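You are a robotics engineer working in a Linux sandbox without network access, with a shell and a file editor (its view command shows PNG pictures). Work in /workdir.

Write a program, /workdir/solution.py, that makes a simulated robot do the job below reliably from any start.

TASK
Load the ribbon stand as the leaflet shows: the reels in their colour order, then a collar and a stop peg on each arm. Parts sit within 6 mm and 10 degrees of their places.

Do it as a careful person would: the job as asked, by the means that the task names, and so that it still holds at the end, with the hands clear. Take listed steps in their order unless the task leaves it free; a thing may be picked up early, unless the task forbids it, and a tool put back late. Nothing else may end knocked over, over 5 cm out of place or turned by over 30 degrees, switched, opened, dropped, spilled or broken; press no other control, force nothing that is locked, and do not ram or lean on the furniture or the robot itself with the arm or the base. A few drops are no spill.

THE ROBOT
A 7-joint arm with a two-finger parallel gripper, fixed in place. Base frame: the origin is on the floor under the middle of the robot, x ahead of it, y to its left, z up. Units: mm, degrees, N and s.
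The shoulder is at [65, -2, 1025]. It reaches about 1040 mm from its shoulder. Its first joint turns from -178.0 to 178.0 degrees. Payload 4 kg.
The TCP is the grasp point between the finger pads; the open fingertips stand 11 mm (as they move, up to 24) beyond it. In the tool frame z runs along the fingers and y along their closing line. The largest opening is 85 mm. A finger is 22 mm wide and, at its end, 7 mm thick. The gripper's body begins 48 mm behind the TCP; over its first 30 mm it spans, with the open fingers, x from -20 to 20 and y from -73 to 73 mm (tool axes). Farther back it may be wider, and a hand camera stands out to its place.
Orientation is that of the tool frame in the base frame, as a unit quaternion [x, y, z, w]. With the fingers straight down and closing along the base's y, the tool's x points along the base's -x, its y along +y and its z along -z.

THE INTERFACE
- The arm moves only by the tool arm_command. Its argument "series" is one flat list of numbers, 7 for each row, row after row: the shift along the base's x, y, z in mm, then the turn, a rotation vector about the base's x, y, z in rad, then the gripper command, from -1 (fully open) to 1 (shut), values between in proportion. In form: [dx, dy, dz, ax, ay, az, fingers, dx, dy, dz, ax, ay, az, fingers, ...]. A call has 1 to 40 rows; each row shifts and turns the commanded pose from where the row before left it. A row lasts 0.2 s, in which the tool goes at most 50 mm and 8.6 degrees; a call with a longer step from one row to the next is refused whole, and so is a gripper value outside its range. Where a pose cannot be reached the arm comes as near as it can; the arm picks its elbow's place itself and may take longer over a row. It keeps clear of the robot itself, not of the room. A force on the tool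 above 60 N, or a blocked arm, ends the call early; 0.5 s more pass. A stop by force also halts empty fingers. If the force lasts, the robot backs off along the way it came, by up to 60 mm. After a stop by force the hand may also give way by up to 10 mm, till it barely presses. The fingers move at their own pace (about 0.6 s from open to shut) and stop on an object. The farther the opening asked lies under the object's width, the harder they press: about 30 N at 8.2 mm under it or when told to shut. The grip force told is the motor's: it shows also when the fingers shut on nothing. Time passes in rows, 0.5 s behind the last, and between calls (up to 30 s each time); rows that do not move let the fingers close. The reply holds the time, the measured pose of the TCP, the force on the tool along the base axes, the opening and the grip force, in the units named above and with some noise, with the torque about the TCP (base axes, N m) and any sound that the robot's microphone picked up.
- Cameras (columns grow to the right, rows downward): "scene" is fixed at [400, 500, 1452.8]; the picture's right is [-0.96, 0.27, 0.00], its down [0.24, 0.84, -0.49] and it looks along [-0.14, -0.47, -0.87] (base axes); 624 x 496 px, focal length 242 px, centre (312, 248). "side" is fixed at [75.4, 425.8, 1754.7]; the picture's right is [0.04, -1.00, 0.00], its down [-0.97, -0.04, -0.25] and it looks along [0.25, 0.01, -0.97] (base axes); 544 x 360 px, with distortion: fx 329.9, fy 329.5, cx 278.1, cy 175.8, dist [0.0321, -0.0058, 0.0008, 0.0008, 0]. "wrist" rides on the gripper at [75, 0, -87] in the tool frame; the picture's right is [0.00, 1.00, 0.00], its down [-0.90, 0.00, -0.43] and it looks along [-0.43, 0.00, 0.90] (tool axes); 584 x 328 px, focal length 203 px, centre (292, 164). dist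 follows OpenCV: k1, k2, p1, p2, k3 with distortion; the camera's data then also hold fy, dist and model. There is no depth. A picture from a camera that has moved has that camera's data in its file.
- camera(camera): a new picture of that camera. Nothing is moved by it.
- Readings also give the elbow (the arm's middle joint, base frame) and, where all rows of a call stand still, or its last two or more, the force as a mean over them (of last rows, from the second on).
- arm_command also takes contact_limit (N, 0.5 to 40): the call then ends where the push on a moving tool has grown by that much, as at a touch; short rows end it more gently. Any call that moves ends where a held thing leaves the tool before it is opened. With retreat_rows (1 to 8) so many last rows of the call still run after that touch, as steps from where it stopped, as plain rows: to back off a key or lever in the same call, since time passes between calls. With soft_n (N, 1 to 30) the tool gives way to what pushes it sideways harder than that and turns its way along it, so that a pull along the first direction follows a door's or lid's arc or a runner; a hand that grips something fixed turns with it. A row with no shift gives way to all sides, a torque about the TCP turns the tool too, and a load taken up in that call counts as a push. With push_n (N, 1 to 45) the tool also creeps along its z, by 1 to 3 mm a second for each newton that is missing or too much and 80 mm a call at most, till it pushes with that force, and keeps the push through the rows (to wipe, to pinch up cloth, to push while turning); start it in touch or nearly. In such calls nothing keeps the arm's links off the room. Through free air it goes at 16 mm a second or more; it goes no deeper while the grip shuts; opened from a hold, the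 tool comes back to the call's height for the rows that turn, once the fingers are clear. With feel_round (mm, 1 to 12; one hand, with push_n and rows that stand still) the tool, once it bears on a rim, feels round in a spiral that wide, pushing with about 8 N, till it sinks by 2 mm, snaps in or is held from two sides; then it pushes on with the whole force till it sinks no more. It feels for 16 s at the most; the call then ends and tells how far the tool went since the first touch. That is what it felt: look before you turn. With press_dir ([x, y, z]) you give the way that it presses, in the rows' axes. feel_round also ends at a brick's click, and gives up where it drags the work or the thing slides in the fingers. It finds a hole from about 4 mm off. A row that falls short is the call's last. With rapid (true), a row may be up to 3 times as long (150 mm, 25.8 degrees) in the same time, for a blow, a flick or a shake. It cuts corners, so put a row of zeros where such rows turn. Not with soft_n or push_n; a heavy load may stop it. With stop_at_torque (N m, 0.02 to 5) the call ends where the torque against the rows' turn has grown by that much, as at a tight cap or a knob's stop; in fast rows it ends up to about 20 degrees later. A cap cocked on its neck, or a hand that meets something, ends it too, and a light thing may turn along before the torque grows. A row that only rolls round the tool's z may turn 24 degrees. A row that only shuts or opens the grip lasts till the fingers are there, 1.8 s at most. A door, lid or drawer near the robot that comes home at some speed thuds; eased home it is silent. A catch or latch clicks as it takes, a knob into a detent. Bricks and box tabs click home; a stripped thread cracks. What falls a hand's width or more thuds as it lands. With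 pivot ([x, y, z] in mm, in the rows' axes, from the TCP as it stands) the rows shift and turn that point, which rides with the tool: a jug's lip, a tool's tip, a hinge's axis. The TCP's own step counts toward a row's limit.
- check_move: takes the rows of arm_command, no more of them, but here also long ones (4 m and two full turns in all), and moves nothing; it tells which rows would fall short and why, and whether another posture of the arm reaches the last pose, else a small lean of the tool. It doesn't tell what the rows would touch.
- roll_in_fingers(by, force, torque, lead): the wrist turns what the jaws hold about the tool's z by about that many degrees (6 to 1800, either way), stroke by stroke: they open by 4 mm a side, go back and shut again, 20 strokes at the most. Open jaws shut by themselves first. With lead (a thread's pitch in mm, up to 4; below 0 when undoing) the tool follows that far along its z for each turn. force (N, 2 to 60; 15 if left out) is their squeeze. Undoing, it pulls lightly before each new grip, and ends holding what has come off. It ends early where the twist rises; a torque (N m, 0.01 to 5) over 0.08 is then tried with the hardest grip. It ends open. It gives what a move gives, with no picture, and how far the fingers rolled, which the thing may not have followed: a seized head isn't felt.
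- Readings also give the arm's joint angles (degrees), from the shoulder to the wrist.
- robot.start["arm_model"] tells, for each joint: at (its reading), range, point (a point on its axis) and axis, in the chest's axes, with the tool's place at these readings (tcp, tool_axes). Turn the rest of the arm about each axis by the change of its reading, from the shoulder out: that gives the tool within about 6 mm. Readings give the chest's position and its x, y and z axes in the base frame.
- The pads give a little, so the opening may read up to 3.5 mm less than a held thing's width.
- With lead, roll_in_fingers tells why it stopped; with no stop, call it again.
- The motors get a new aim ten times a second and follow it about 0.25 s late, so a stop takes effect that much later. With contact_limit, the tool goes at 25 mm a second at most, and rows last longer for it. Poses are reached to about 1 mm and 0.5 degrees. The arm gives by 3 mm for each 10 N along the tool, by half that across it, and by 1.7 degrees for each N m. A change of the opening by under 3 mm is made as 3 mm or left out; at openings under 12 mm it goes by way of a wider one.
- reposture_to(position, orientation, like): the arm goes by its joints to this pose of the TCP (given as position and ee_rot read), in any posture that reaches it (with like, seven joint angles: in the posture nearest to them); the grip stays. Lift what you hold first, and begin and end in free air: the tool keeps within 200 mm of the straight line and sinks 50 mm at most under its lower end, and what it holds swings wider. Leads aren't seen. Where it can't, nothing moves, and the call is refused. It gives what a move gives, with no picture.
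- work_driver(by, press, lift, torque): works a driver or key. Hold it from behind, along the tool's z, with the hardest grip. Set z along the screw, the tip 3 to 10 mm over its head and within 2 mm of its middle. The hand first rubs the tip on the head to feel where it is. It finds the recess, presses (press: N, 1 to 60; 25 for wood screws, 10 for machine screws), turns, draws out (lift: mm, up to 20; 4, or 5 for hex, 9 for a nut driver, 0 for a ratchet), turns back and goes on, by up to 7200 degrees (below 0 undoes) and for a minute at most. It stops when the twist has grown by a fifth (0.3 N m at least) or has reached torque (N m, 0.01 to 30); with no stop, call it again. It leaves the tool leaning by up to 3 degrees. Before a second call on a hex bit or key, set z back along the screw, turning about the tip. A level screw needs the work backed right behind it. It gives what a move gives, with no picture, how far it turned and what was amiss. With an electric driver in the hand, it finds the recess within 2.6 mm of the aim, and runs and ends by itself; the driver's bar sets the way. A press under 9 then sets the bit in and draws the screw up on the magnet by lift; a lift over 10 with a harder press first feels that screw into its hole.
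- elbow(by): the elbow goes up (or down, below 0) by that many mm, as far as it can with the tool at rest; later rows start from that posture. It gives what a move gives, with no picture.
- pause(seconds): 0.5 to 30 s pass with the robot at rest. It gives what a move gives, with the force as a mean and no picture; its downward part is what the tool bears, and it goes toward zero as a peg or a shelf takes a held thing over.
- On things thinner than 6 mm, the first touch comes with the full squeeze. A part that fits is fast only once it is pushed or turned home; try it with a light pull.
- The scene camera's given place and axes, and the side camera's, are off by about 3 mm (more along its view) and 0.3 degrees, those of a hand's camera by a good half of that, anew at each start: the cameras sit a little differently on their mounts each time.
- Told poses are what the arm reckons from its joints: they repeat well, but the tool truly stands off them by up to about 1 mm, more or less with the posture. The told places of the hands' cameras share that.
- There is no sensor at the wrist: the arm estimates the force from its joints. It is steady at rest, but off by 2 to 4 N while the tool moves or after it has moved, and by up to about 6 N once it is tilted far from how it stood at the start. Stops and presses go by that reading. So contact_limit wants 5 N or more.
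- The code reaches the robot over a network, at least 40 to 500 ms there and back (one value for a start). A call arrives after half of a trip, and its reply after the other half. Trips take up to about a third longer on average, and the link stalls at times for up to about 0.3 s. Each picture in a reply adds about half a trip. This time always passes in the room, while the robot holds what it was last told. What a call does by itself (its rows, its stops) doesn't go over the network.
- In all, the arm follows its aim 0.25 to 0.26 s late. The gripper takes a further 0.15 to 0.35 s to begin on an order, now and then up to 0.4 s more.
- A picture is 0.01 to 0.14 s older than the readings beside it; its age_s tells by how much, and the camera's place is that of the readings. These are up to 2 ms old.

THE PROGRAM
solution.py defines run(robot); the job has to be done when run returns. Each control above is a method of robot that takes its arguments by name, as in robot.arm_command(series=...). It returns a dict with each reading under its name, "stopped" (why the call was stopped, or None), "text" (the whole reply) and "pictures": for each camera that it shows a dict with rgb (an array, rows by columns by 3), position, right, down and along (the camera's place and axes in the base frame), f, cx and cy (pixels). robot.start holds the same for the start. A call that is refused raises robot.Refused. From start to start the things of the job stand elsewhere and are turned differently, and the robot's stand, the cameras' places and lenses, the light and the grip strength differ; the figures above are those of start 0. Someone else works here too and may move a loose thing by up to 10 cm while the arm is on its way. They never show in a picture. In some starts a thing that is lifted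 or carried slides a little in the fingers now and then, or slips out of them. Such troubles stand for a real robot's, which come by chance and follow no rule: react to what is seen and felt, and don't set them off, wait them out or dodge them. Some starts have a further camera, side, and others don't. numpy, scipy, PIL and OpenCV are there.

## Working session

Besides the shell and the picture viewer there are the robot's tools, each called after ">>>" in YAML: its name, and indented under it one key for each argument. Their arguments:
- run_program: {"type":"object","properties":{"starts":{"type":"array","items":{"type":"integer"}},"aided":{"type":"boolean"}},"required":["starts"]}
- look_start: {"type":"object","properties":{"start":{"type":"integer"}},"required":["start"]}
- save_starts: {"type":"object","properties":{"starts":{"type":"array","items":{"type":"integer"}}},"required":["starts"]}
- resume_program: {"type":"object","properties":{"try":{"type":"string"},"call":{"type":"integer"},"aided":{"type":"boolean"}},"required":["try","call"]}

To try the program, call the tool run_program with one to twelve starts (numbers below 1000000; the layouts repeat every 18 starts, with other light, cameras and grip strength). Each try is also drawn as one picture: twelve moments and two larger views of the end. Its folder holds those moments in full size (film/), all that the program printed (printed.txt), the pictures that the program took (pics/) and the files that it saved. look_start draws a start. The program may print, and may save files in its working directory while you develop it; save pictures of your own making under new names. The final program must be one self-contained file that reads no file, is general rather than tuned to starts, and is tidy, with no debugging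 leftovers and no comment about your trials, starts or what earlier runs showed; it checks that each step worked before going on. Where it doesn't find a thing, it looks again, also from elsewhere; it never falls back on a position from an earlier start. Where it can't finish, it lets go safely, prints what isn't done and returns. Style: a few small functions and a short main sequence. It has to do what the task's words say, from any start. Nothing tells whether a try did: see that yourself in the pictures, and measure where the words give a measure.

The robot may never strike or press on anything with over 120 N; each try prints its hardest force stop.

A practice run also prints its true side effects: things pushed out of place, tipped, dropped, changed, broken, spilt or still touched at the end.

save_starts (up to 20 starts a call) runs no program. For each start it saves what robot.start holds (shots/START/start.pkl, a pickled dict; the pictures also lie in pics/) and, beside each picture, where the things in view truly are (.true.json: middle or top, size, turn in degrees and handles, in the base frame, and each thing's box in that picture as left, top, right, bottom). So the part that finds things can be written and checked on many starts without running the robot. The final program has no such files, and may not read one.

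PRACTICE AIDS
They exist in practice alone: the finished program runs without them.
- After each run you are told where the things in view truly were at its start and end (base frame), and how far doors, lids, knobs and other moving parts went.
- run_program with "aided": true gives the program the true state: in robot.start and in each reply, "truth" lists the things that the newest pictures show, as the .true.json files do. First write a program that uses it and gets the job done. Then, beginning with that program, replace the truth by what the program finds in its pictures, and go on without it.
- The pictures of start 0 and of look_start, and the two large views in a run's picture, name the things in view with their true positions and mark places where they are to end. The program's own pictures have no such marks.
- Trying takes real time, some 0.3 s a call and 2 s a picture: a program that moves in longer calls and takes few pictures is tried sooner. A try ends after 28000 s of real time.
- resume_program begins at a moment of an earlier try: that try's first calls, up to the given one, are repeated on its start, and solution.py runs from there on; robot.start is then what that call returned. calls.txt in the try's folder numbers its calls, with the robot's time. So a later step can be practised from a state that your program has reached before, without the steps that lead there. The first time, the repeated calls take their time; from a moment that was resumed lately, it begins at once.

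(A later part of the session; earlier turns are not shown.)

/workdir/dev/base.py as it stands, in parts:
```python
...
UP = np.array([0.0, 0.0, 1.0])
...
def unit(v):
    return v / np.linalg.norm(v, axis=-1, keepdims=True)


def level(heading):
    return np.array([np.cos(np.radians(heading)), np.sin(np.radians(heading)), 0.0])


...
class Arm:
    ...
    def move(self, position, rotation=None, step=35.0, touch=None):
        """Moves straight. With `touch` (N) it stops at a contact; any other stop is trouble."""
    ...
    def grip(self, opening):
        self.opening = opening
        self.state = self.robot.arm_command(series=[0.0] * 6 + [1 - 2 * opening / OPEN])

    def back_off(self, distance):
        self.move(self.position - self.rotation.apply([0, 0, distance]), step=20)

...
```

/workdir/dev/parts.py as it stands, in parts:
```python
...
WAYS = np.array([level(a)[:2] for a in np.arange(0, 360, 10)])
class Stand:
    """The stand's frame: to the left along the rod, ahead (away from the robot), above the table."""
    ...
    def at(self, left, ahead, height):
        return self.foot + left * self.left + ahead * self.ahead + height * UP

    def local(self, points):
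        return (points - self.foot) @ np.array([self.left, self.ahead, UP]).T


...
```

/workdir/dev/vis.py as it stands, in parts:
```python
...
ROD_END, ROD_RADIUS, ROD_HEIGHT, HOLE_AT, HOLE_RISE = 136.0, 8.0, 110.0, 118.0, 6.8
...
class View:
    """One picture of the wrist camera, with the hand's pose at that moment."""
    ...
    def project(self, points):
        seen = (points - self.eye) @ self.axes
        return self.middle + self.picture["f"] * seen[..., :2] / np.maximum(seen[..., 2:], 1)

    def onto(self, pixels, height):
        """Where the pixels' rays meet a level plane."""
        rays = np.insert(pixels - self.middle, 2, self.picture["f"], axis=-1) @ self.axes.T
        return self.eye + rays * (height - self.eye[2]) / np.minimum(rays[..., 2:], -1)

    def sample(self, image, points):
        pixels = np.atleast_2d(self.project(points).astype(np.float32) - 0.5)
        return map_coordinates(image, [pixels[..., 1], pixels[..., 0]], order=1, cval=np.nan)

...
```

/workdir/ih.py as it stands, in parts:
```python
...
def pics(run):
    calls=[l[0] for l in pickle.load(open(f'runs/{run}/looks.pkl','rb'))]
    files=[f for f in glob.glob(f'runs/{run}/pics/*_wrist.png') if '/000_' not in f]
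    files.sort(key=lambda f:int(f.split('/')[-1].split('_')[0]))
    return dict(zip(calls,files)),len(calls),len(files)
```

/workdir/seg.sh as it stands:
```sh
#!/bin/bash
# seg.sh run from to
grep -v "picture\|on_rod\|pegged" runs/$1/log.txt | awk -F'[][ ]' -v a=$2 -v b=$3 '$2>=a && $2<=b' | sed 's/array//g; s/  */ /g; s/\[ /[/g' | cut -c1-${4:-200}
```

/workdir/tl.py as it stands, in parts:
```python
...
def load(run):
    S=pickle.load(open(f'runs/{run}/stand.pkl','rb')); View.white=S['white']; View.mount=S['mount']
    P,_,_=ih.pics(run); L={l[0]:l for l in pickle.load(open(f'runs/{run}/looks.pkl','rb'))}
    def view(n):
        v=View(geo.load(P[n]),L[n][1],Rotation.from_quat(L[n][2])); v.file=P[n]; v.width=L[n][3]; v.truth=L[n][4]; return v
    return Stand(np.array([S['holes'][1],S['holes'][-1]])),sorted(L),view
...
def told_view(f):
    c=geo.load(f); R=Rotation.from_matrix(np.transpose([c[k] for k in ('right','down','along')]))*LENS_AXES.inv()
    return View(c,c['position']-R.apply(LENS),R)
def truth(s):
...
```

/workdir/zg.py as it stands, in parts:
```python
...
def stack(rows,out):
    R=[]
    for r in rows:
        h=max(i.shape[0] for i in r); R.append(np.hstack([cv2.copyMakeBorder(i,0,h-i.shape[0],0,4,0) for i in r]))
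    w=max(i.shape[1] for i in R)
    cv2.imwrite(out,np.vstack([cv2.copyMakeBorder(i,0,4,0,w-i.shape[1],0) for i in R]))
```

View /workdir/v/pegs.png

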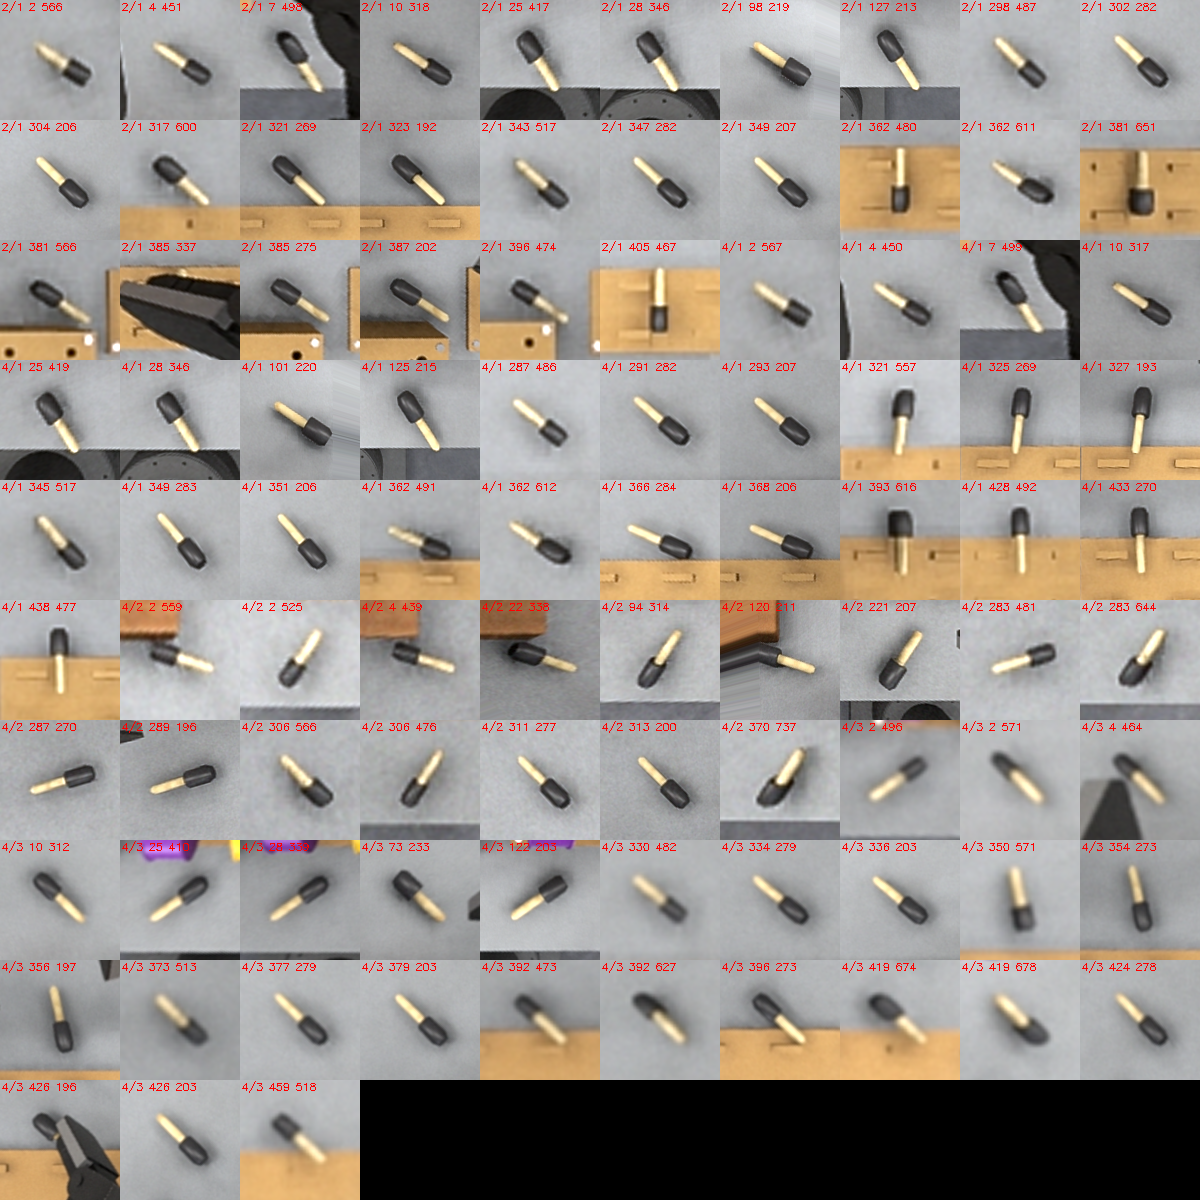

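```bash
cd /workdir && ls runs; cat > t19.py <<'E'
from tl import *
def cands(view, stand):
    pixel = (view.eye[2] - stand.table) / view.picture["f"]
    value = cv2.GaussianBlur(view.hsv[2], (0, 0), 3.5 / pixel)
    table = np.percentile(value, 70)
    blur = cv2.GaussianBlur(view.rgb, (0, 0), 1 / pixel) / table
    spots = np.argwhere((value == cv2.erode(value, np.ones((7, 7)))) & (value < 0.7 * table))[:, ::-1] + 0.5
    ways = np.c_[WAYS, np.zeros(len(WAYS))]
    disc = np.array([(x, y, 0) for x, y in product(range(-15, 16), repeat=2) if np.hypot(x, y) < 15.5])
    rod = view.project(np.array([stand.at(left, 0, ROD_HEIGHT + up) for left in np.arange(-ROD_END, ROD_END, 3) for up in (0, 15)]))
    for head in view.onto(spots, stand.table + 7):
        dark, around = view.sample(value, head)[0], np.median(view.sample(value, head + 20 * ways))
        if not around > 1.4 * dark: continue
        for _ in range(3):
            m=view.sample(view.hsv[2], head + disc) < 0.6 * dark + 0.4 * around
            head = head + np.average(disc, 0, 1e-6 + m)
        left,ahead,_=stand.local(head)
        if not (abs(left) < 430 and -330 < ahead < 75 and np.linalg.norm(rod - view.project(head), axis=1).min() > 14/pixel): continue
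        shafts = head + np.array([18, 24, 30])[:, None, None] * ways
        S=np.stack([[view.sample(blur[...,k], shafts + side * np.cross(ways, UP)) for side in (0,-8, 8)] for k in range(3)],-1) # side, r, way, rgb
        ring=view.sample(value, head + 20 * ways)/table
        yield dict(head=head,dark=dark/table,around=around/table,area=m.sum(),S=S,ring=ring,sat=view.sample(view.hsv[1],head)[0],pixel=pixel,loc=stand.local(head))
D=[]
for run in ['012_start1','014_start1','014_start2','014_start3','014_start4']:
    st,N,view=load(run); seen=set()
    for n in N:
        v=view(n)
        if v.width<45 or not v.truth: continue
        T=[t for t in v.truth if t['name']=='stop peg' and t['centre'][2]<760]
        key=(tuple((v.position/20).round()),tuple(np.ravel([t['centre'] for t in T])))
        if key in seen: continue
        seen.add(key)
        for c in cands(v,st):
            d=[np.linalg.norm((np.array(t['centre'])-c['head'])[:2]) for t in T]
            c['true']=None
            if d and min(d)<22: t=T[np.argmin(d)]; c['true']=unit((np.array(t['centre'])-c['head'])*[1,1,0]); c['true']=level(t['yaw']+90)*np.sign(level(t['yaw']+90)@c['true'])
            c['id']=(run,n); c['px']=v.project(c['head']); D.append(c)
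for s in range(36,48):
    View.white=None; View.mount=np.zeros(6); T,st=truth(s); T=[t for t in T if t.kind=='peg']
    for f in sorted(glob.glob(f'runs/009_start{s}/pics/*wrist.png'))[1:]:
        v=told_view(f)
        for c in cands(v,st):
            t=min(T,key=lambda t:np.linalg.norm(t.centre-c['head'])); c['true']=t.axis if np.linalg.norm((t.centre-c['head'])[:2])<14 else None
            c['id']=(s,f[-13:-10]); c['px']=v.project(c['head']); D.append(c)
pickle.dump(D,open('v/cands.pkl','wb')); print(len(D),sum(c['true'] is not None for c in D))
E
time python3 t19.py
```

```text
002_start1
003_start0
004_start0
005_start0
006_start0
007_start0
009_start36
009_start37
009_start38
009_start39
009_start40
009_start41
009_start42
009_start43
009_start44
009_start45
009_start46
009_start47
010_start0
011_start0
012_start1
013_start1
014_start1
014_start2
014_start3
014_start4
015_start2
3688 395
real	0m13.356s
user	0m13.209s
sys	0m0.393s
```

```bash
cd /workdir && cat > t20.py <<'E'
from tl import *
D=pickle.load(open('v/cands.pkl','rb')); ways=np.c_[WAYS,np.zeros(36)]
T=[c for c in D if c['true'] is not None]; F=[c for c in D if c['true'] is None]
def pct(x): return np.nanpercentile(x,[0,1,5,25,50,75,95,99,100]).round(2)
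for k in ('dark','around','area','sat'): print(k,pct([c[k] for c in T]),pct([c[k] for c in F]))
for c in D: c['rf']=np.mean(c['ring']>(c['dark']+c['around'])/2)
print('rf',pct([c['rf'] for c in T]),pct([c['rf'] for c in F]))
def score(c,w,agg):
    s=c['S']@np.array(w); x=np.nan_to_num(s[0]-np.maximum(s[1],s[2]),nan=-1); return agg(x)
for w in ([1,.5,-1],[0,2,-1],[0,2,-1.5],[0,1,0],[0,3,-2],[-1,3,-1]):
  for an,agg in (('min',lambda x:x.min(0)),('mean',lambda x:x.mean(0))):
    ok=lambda c:150<c['area']<520 and c['sat']<0.4 and c['dark']<0.65 and c['rf']>0.6
    st=np.array([score(c,w,agg).max() if ok(c) and ways[score(c,w,agg).argmax()]@c['true']>0.9 else 0 for c in T]); sf=np.sort([score(c,w,agg).max() for c in F if ok(c)])[::-1]
    print(w,an,'true pct',np.percentile(st,[2,5,10,20,50]).round(2),'false top',sf[[0,1,2,5,10,20,40]].round(2),'miss at 6 false',(st<sf[5]).sum(),'at 20',(st<sf[20]).sum())
E
python3 t20.py
```

```text
dark [0.04 0.1  0.31 0.4  0.44 0.48 0.56 0.63 0.69] [0.02 0.06 0.08 0.16 0.32 0.49 0.63 0.69 0.7 ]
around [0.07 0.2  0.77 0.86 0.94 1.   1.16 1.36 1.41] [0.06 0.12 0.17 0.28 0.6  0.8  1.   1.14 1.36]
area [215.   234.7  245.7  281.5  324.   368.   494.9  584.32 700.  ] [ 31.   51.  193.  333.  432.  555.  684.4 716.  741. ]
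sat [0.   0.01 0.01 0.02 0.03 0.04 0.11 0.26 0.56] [0.01 0.02 0.03 0.09 0.24 0.55 0.7  0.79 0.99]
rf [0.44 0.58 0.81 1.   1.   1.   1.   1.   1.  ] [0.36 0.47 0.53 0.75 0.83 0.92 1.   1.   1.  ]
[1, 0.5, -1] min true pct [0.   0.   0.   0.19 0.44] false top [0.32 0.3  0.29 0.27 0.19 0.13 0.1 ] miss at 6 false 96 at 20 75
[1, 0.5, -1] mean true pct [0.   0.   0.07 0.27 0.49] false top [0.37 0.36 0.33 0.31 0.28 0.23 0.17] miss at 6 false 86 at 20 69
[0, 2, -1] min true pct [0.   0.   0.   0.28 0.5 ] false top [0.47 0.46 0.37 0.34 0.27 0.2  0.11] miss at 6 false 112 at 20 61
[0, 2, -1] mean true pct [0.   0.   0.08 0.37 0.57] false top [0.52 0.48 0.42 0.38 0.35 0.31 0.26] miss at 6 false 85 at 20 61
[0, 2, -1.5] min true pct [0.   0.   0.   0.21 0.45] false top [0.29 0.27 0.27 0.24 0.21 0.13 0.08] miss at 6 false 87 at 20 64
[0, 2, -1.5] mean true pct [0.   0.   0.11 0.29 0.5 ] false top [0.34 0.34 0.34 0.28 0.26 0.23 0.16] miss at 6 false 78 at 20 66
[0, 1, 0] min true pct [0.   0.   0.   0.13 0.29] false top [0.5  0.49 0.32 0.29 0.25 0.18 0.11] miss at 6 false 191 at 20 109
[0, 1, 0] mean true pct [0.   0.   0.   0.21 0.35] false top [0.54 0.51 0.4  0.37 0.34 0.3  0.26] miss at 6 false 223 at 20 150
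[0, 3, -2] min true pct [0.   0.   0.   0.36 0.69] false top [0.48 0.45 0.44 0.41 0.29 0.24 0.15] miss at 6 false 91 at 20 62
[0, 3, -2] mean true pct [0.   0.   0.2  0.5  0.79] false top [0.55 0.52 0.52 0.46 0.44 0.35 0.3 ] miss at 6 false 76 at 20 60
[-1, 3, -1] min true pct [0.   0.   0.   0.21 0.4 ] false top [0.49 0.48 0.31 0.26 0.25 0.19 0.1 ] miss at 6 false 108 at 20 70
[-1, 3, -1] mean true pct [0.   0.   0.04 0.3  0.47] false top [0.54 0.5  0.48 0.38 0.35 0.3  0.25] miss at 6 false 122 at 20 80
```

```bash
cd /workdir && cat > t21.py <<'E'
from tl import *
D=pickle.load(open('v/cands.pkl','rb')); ways=np.c_[WAYS,np.zeros(36)]
for c in D: c['rf']=np.mean(c['ring']>(c['dark']+c['around'])/2)
T=[c for c in D if c['true'] is not None]; F=[c for c in D if c['true'] is None]
def score(c,w=[0,2,-1.2]):
    s=c['S']@np.array(w); return np.nan_to_num(s[0]-np.maximum(s[1],s[2]),nan=-1).mean(0)
ok=lambda c:180<c['area']<560 and c['sat']<0.25 and c['dark']<0.68 and c['rf']>0.7 and c['around']>0.65
P={}
def crop(c,txt):
    r,n=c['id']
    if isinstance(r,str):
        if r not in P: P[r]=ih.pics(r)[0]
        f=P[r][n]
    else: f=f'runs/009_start{r}/pics/{n}_wrist.png'
    im=cv2.imread(f); im=cv2.getRectSubPix(im,(40,40) if c['pixel']>1.5 else (80,80),tuple(c['px'].astype(float))); im=cv2.resize(im,(120,120),interpolation=cv2.INTER_CUBIC)
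    cv2.putText(im,txt,(1,10),0,0.35,(0,0,255),1); cv2.putText(im,f'{str(r)[-3:]} {n} {c["pixel"]:.1f}',(1,115),0,0.35,(0,0,255),1); return im
bad=[c for c in T if not(ok(c) and ways[score(c).argmax()]@c['true']>0.9 and score(c).max()>0.22)]
print(len(bad))
ims=[crop(c,f'{ok(c):d} {score(c).max():.2f} a{c["area"]}') for c in bad][:60]
while len(ims)%10: ims.append(np.zeros_like(ims[0]))
F=sorted([c for c in F if ok(c)],key=lambda c:-score(c).max())
ims+=[crop(c,f'F {score(c).max():.2f} a{c["area"]} {c["sat"]:.2f}') for c in F[:30]]
cv2.imwrite('v/pegs.png',np.vstack([np.hstack(ims[i:i+10]) for i in range(0,len(ims),10)]))
E
python3 t21.py
```

```text
49
```

View /workdir/v/pegs.png

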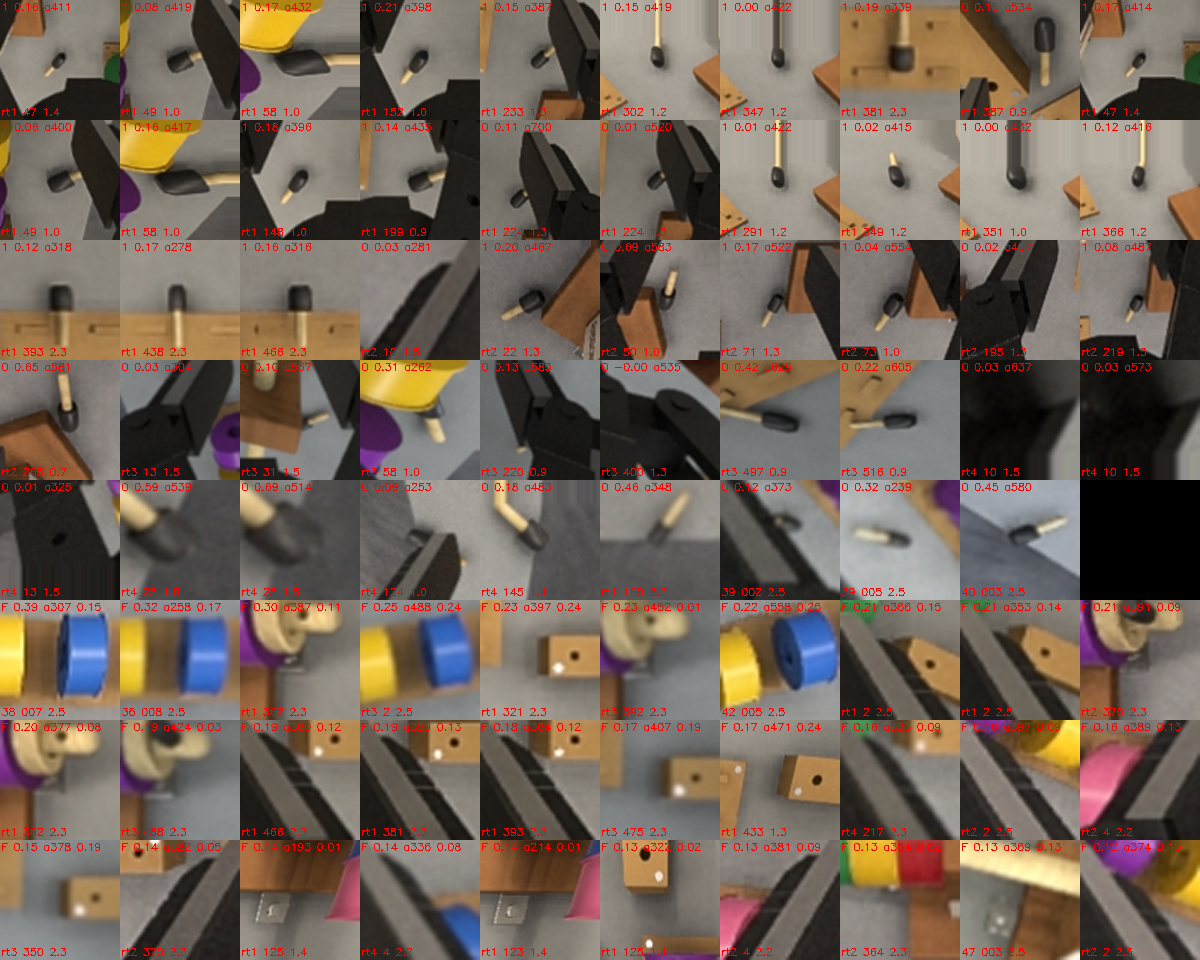

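```bash
cd /workdir && ./seg.sh 014_start1 283 400 170; sed -n 345,362p runs/014_start1/calls.txt | cut -c1-220
```

```text
[284 466s] OVERLOOK 1
[287 476s] NEW PLACE stop peg [-206.9 -84.1 5.9] 5.0 90
[288 477s] spot peg eye 476 [98.8 -73.4 7. ] ax 100/0 m0.42 err [-1.1 -1.9 1.1] | [-216.6 -94.3 7. ] ax 92/0 m0.60 err [0.2 -1.8 1.1]
[291 483s] spot peg eye 251 [-217.9 -92.7 7. ] ax 96/0 m0.54 err [-1.1 -0.2 1.1]
[293 484s] spot peg eye 196 [-218.2 -92.8 7. ] ax 98/0 m0.44 err [-1.3 -0.3 1.1] | [-307.5 -95.5 7. ] ax 100/0 m1.08 err [-90.7 -3. 1.1] | [-239.8 -180.9 7. ] ax 86/0 m1.
[294 486s] close_in (([-225.5, -98.3, 26.2]), ([-82.1, 0. , -135. ]))
[296 490s] guarded: short by [0.8 -0.1 -0.2]
[300 495s] picked peg [-9. 0. 17.2] [0.7 0. 0.7] w 13.7
[300 495s] insert
[309 510s] peg in hand (([1.2, -0. , 26.7]), 2) est [0.2 0. 26.4] tcp [-131. -12.9 164.6]
[310 510s] arm_command STOP stopped in row 10: touch [1.9, 0.6, 1.6] w 13.7
[310 513s] guarded: short by [0.3 0.7 15.5]
[311 515s] RETRY the peg missed its hole at [-130.8 -13.9 199.7] w 13.7
[311 515s] SET DOWN
[314 519s] REFUSED reposture_to it found no way there; nothing moved
[315 519s] arm_command STOP stopped in row 22: touch [2.0, -0.1, 1.1] w 13.7
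[315 524s] guarded: short by [-1.6 -0.4 176.3]
[315 524s] release at [-132.4 -13.7 140.7] [2.0, -0.1, 1.1]
[318 528s] OVERLOOK 2
[321 532s] NEW PLACE stop peg [-115. -114. 5.9] 128.0 90
[322 534s] spot peg eye 475 [98.4 -74.3 7. ] ax 100/0 m0.40 err [-1.5 -2.8 1.1] | [-115.8 -102.3 7. ] ax -140/0 m0.65 err [0.8 -1.1 1.1]
[325 543s] spot peg eye 267 [-115.5 -100.9 7. ] ax -140/0 m0.33 err [1.1 0.2 1.1] | [98.7 -73. 7. ] ax 100/0 m0.42 err [-1.2 -1.5 1.1]
[327 545s] spot peg eye 188 [-116. -100.9 7. ] ax -140/0 m0.30 err [0.6 0.2 1.1] | [-49.2 0.4 7. ] ax -120/0 m1.57 err [67.3 101.5 1.1]
[328 546s] close_in (([-116. , -100.9, 25. ]), ([40., 0., 180.]))
[330 550s] guarded: short by [0. 0. 1.3]
[334 555s] picked peg [-0.2 0. 17. ] [1. -0. 0.] w 13.7
[334 555s] RETRY the peg needs another grasp at [-115.6 -109.9 117.2] w 13.7
[334 555s] SET DOWN
[339 569s] arm_command STOP stopped in row 14: touch [-0.3, 0.1, 1.0] w 13.7
[339 572s] guarded: short by [0.2 0.2 8.4]
[339 572s] release at [-219.9 -89. 22.7] [-0.3, 0.1, 1.0]
[342 576s] OVERLOOK 3
[345 581s] NEW PLACE stop peg [-209.7 -78.5 5.9] -5.0 90
[346 583s] spot peg eye 476 [98.4 -72.8 7. ] ax 100/0 m0.46 err [-1.5 -1.2 1.1] | [-217.6 -90.4 7. ] ax 80/0 m0.47 err [0.5 -2. 1.1]
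[349 590s] spot peg eye 251 [-219. -88.9 7. ] ax 86/0 m0.58 err [-0.9 -0.5 1.1]
[351 591s] spot peg eye 194 [-219.6 -89. 7. ] ax 90/0 m0.44 err [-1.6 -0.6 1.1] | [-307.7 -108.1 7. ] ax 90/0 m0.88 err [-89.7 -19.7 1.1] | [-225.2 -179.7 7. ] ax 76/0 m1
[352 592s] close_in (([-226.1, -95.5, 26.2]), ([-90., 0., -135.]))
[354 597s] guarded: short by [0.3 0. -0.2]
[356 599s] RETRY the peg is not in the fingers at [-224. -93.9 23.2] w 0.0
[356 599s] release at [-224. -93.9 23.2] [1.7, -1.0, 0.3]
[359 604s] OVERLOOK 4
[362 609s] NEW PLACE stop peg [-139.7 -117.5 5.9] 23.0 90
[363 611s] spot peg eye 476 [-151.9 -124. 7. ] ax 110/0 m0.62 err [-0.1 -1.6 1.1] | [98.4 -72.1 7. ] ax 104/0 m0.88 err [-1.5 -0.6 1.1] | [-65.6 -0.7 7. ] ax 90/0 m1.86 e
[366 617s] spot peg eye 252 [-152.6 -123.7 7. ] ax 110/0 m0.32 err [-0.8 -1.3 1.1] | [-6.8 70.8 7. ] ax -70/0 m1.56 err [-106.6 142.3 1.1]
[368 618s] spot peg eye 194 [-153.6 -123.7 7. ] ax 110/0 m0.29 err [-1.8 -1.3 1.1] | [-196.3 -202.7 7. ] ax 100/0 m1.26 err [-44.5 -80.3 1.1] | [-240.3 -104.5 7. ] ax 110
[369 619s] close_in (([-162. , -127.6, 26.2]), ([-70., 0., -135.]))
[371 624s] guarded: short by [-2.4 -0.4 4.1]
[375 629s] picked peg [-8.2 0. 16.5] [0.7 0. 0.7] w 14.1
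[375 629s] insert
[381 642s] peg in hand (([-0.4, -1.1, 30.9]), 2) est [1. 0. 25.7] tcp [-130.3 -12.4 164.5]
[382 642s] arm_command STOP stopped in row 10: touch [0.8, 0.3, 0.5] w 14.1
[382 644s] guarded: short by [-0.6 0.5 17.9]
[383 646s] RETRY the peg missed its hole at [-129.5 -12.7 199.9] w 14.1
[383 646s] SET DOWN
[386 650s] REFUSED reposture_to it found no way there; nothing moved
[387 650s] arm_command STOP stopped in row 21: touch [1.7, -1.1, 3.1] w 14.1
[387 655s] guarded: short by [-1.7 -0.1 177.1]
[387 655s] release at [-131.1 -12.5 142.1] [1.7, -1.1, 3.1]
[390 659s] OVERLOOK 5
[393 664s] NEW PLACE stop peg [-116.4 -135.2 5.9] -43.0 90
[394 665s] spot peg eye 476 [99. -74. 7.] ax 100/0 m0.45 err [-0.9 -2.5 1.1]
[397 675s] spot peg eye 252 [98.4 -72.3 7. ] ax 100/0 m0.33 err [-1.5 -0.8 1.1]
[399 676s] spot peg eye 195 [97.8 -72.3 7. ] ax 100/0 m0.34 err [-2. -0.8 1.1] | [9.5 -68.8 7. ] ax 100/0 m1.61 err [-90.4 2.7 1.1] | [69.5 -156.6 7. ] ax 90/0 m2.30 err 
[400 677s] close_in (([90.3, -77.6, 26.2]), ([-80., 0., -135.]))
345 582.8 s arm_command
346 588.7 s reposture_to
347 589.9 s arm_command
348 590.0 s camera
349 591.4 s arm_command
350 591.5 s camera
351 592.4 s arm_command
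352 593.7 s arm_command
353 597.3 s arm_command
354 598.1 s arm_command
355 599.3 s arm_command
356 600.6 s arm_command
357 602.0 s arm_command
358 603.6 s arm_command
359 605.2 s arm_command
360 609.3 s reposture_to
361 609.4 s camera
362 610.7 s arm_command
```

```bash
cd /workdir && sed -n 1,3p runs/014_start1/calls.txt; python3 - <<'E'
import pickle,numpy as np
S=pickle.load(open('runs/014_start1/stand.pkl','rb'))
src=open('dev/base.py').read()+open('dev/vis.py').read()+open('dev/parts.py').read()+open('dev/job.py').read()
src+=f'''
np.set_printoptions(precision=1,suppress=True)
def run(robot):
    arm=Arm(robot); arm.opening=50
    stand=Stand(np.array({[S['holes'][1].tolist(),S['holes'][-1].tolist()]}))
    def tell(w):
        T=robot.camera(camera="wrist")["truth"]
        print(w,stand.local(arm.position),arm.state["width"],[(stand.local(np.array(t["centre"])),t["yaw"]) for t in T if t["name"]=="stop peg"])
    tell("start")
    rotation=Rotation.from_euler("ZXY",[-90,0,-135],degrees=True); position=stand.at(-226.1,-95.5,26.2)
    arm.grip(26); tell("open")
    arm.move(position-rotation.apply([0,0,30]),rotation,step=5,touch=9); tell("30")
    arm.move(position+rotation.apply([0,0,4]),rotation,step=5,touch=9); tell("there")
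    arm.move(arm.position+UP,step=5); tell("up")
    arm.grip(0); tell("shut")
    arm.back_off(60); tell("back")
'''
open('solution.py','w').write(src)
E
```

```text
1 6.9 s reposture_to
2 7.1 s camera
3 9.4 s reposture_to
```

>>> resume_program:
  try: "014_start1"
  call: 351
  aided: true

```text
start 1: the program ran to its end; ended at 604 s after 13 calls; force stops 0; side effects: none; picture: runs/016_start1/film.png
truly, at the start (base frame, mm): narrow ribbon reel middle [368.0, 429.0, 763.0], turned 130.0 degrees; narrow ribbon reel middle [584.0, 212.0, 763.0], turned 130.0 degrees; narrow ribbon reel middle [409.0, 387.0, 763.0], turned 130.0 degrees; narrow ribbon reel middle [625.0, 171.0, 763.0], turned 130.0 degrees; narrow ribbon reel middle [327.0, 470.0, 763.0], turned 130.0 degrees; narrow ribbon reel middle [543.0, 253.0, 763.0], turned 130.0 degrees; wooden collar middle [286.0, 511.0, 754.0], turned -49.0 degrees; stop peg middle [479.0, 189.0, 737.0], turned 168.0 degrees; wooden collar middle [666.0, 130.0, 754.0], turned -49.0 degrees; stop peg middle [468.0, 469.0, 737.0], turned 11.0 degrees
truly, at the end (base frame, mm): narrow ribbon reel middle [573.0, 457.0, 838.0], turned 45.0 degrees; narrow ribbon reel middle [554.0, 475.0, 838.0], turned 45.0 degrees; narrow ribbon reel middle [536.0, 494.0, 838.0], turned 45.0 degrees; narrow ribbon reel middle [612.0, 417.0, 838.0], turned 45.0 degrees; narrow ribbon reel middle [631.0, 399.0, 838.0], turned 45.0 degrees; narrow ribbon reel middle [649.0, 380.0, 838.0], turned 45.0 degrees; wooden collar middle [522.0, 508.0, 838.0], turned 45.0 degrees; stop peg middle [592.0, 245.0, 741.0], turned 127.0 degrees; wooden collar middle [663.0, 366.0, 838.0], turned 45.0 degrees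; stop peg middle [468.0, 469.0, 737.0], turned 11.0 degrees; waxed holder block middle [794.0, -12.0, 746.0], turned 43.0 degrees; stick-on rosette middle [921.0, 80.0, 740.0], turned -45.0 degrees; waxed holder block middle [849.0, -66.0, 746.0], turned 45.0 degrees; waxed holder block middle [903.0, -121.0, 746.0], turned 47.0 degrees; knobbed lid middle [980.0, -151.0, 743.0], turned -45.0 degrees; knobbed lid middle [928.0, -203.0, 743.0], turned -45.0 degrees
start [-261.4 -130.8   75.7] 50.3 [(array([-135.5, -134.5,    9.9]), 127.0), (array([110.7, -64.3,   5.9]), 11.0)]
open [-261.6 -130.8   75.9] 26.3 [(array([-135.5, -134.5,    9.9]), 127.0), (array([110.7, -64.3,   5.9]), 11.0)]
30 [-240.4 -110.4   47.2] 26.3 [(array([-135.5, -134.5,    9.9]), 127.0), (array([110.7, -64.3,   5.9]), 11.0)]
there [-223.9  -93.1   23.3] 26.3 [(array([-135.5, -134.5,    9.9]), 127.0), (array([110.7, -64.3,   5.9]), 11.0)]
up [-224.4  -93.2   24.9] 26.3 [(array([-135.5, -134.5,    9.9]), 127.0), (array([110.7, -64.3,   5.9]), 11.0)]
shut [-224.3  -93.2   24.8] 0.0 [(array([-135.5, -134.5,    9.9]), 127.0), (array([110.7, -64.3,   5.9]), 11.0)]
back [-254.6 -122.7   66.6] 0.0 [(array([-135.5, -134.5,    9.9]), 127.0), (array([110.7, -64.3,   5.9]), 11.0)]
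```

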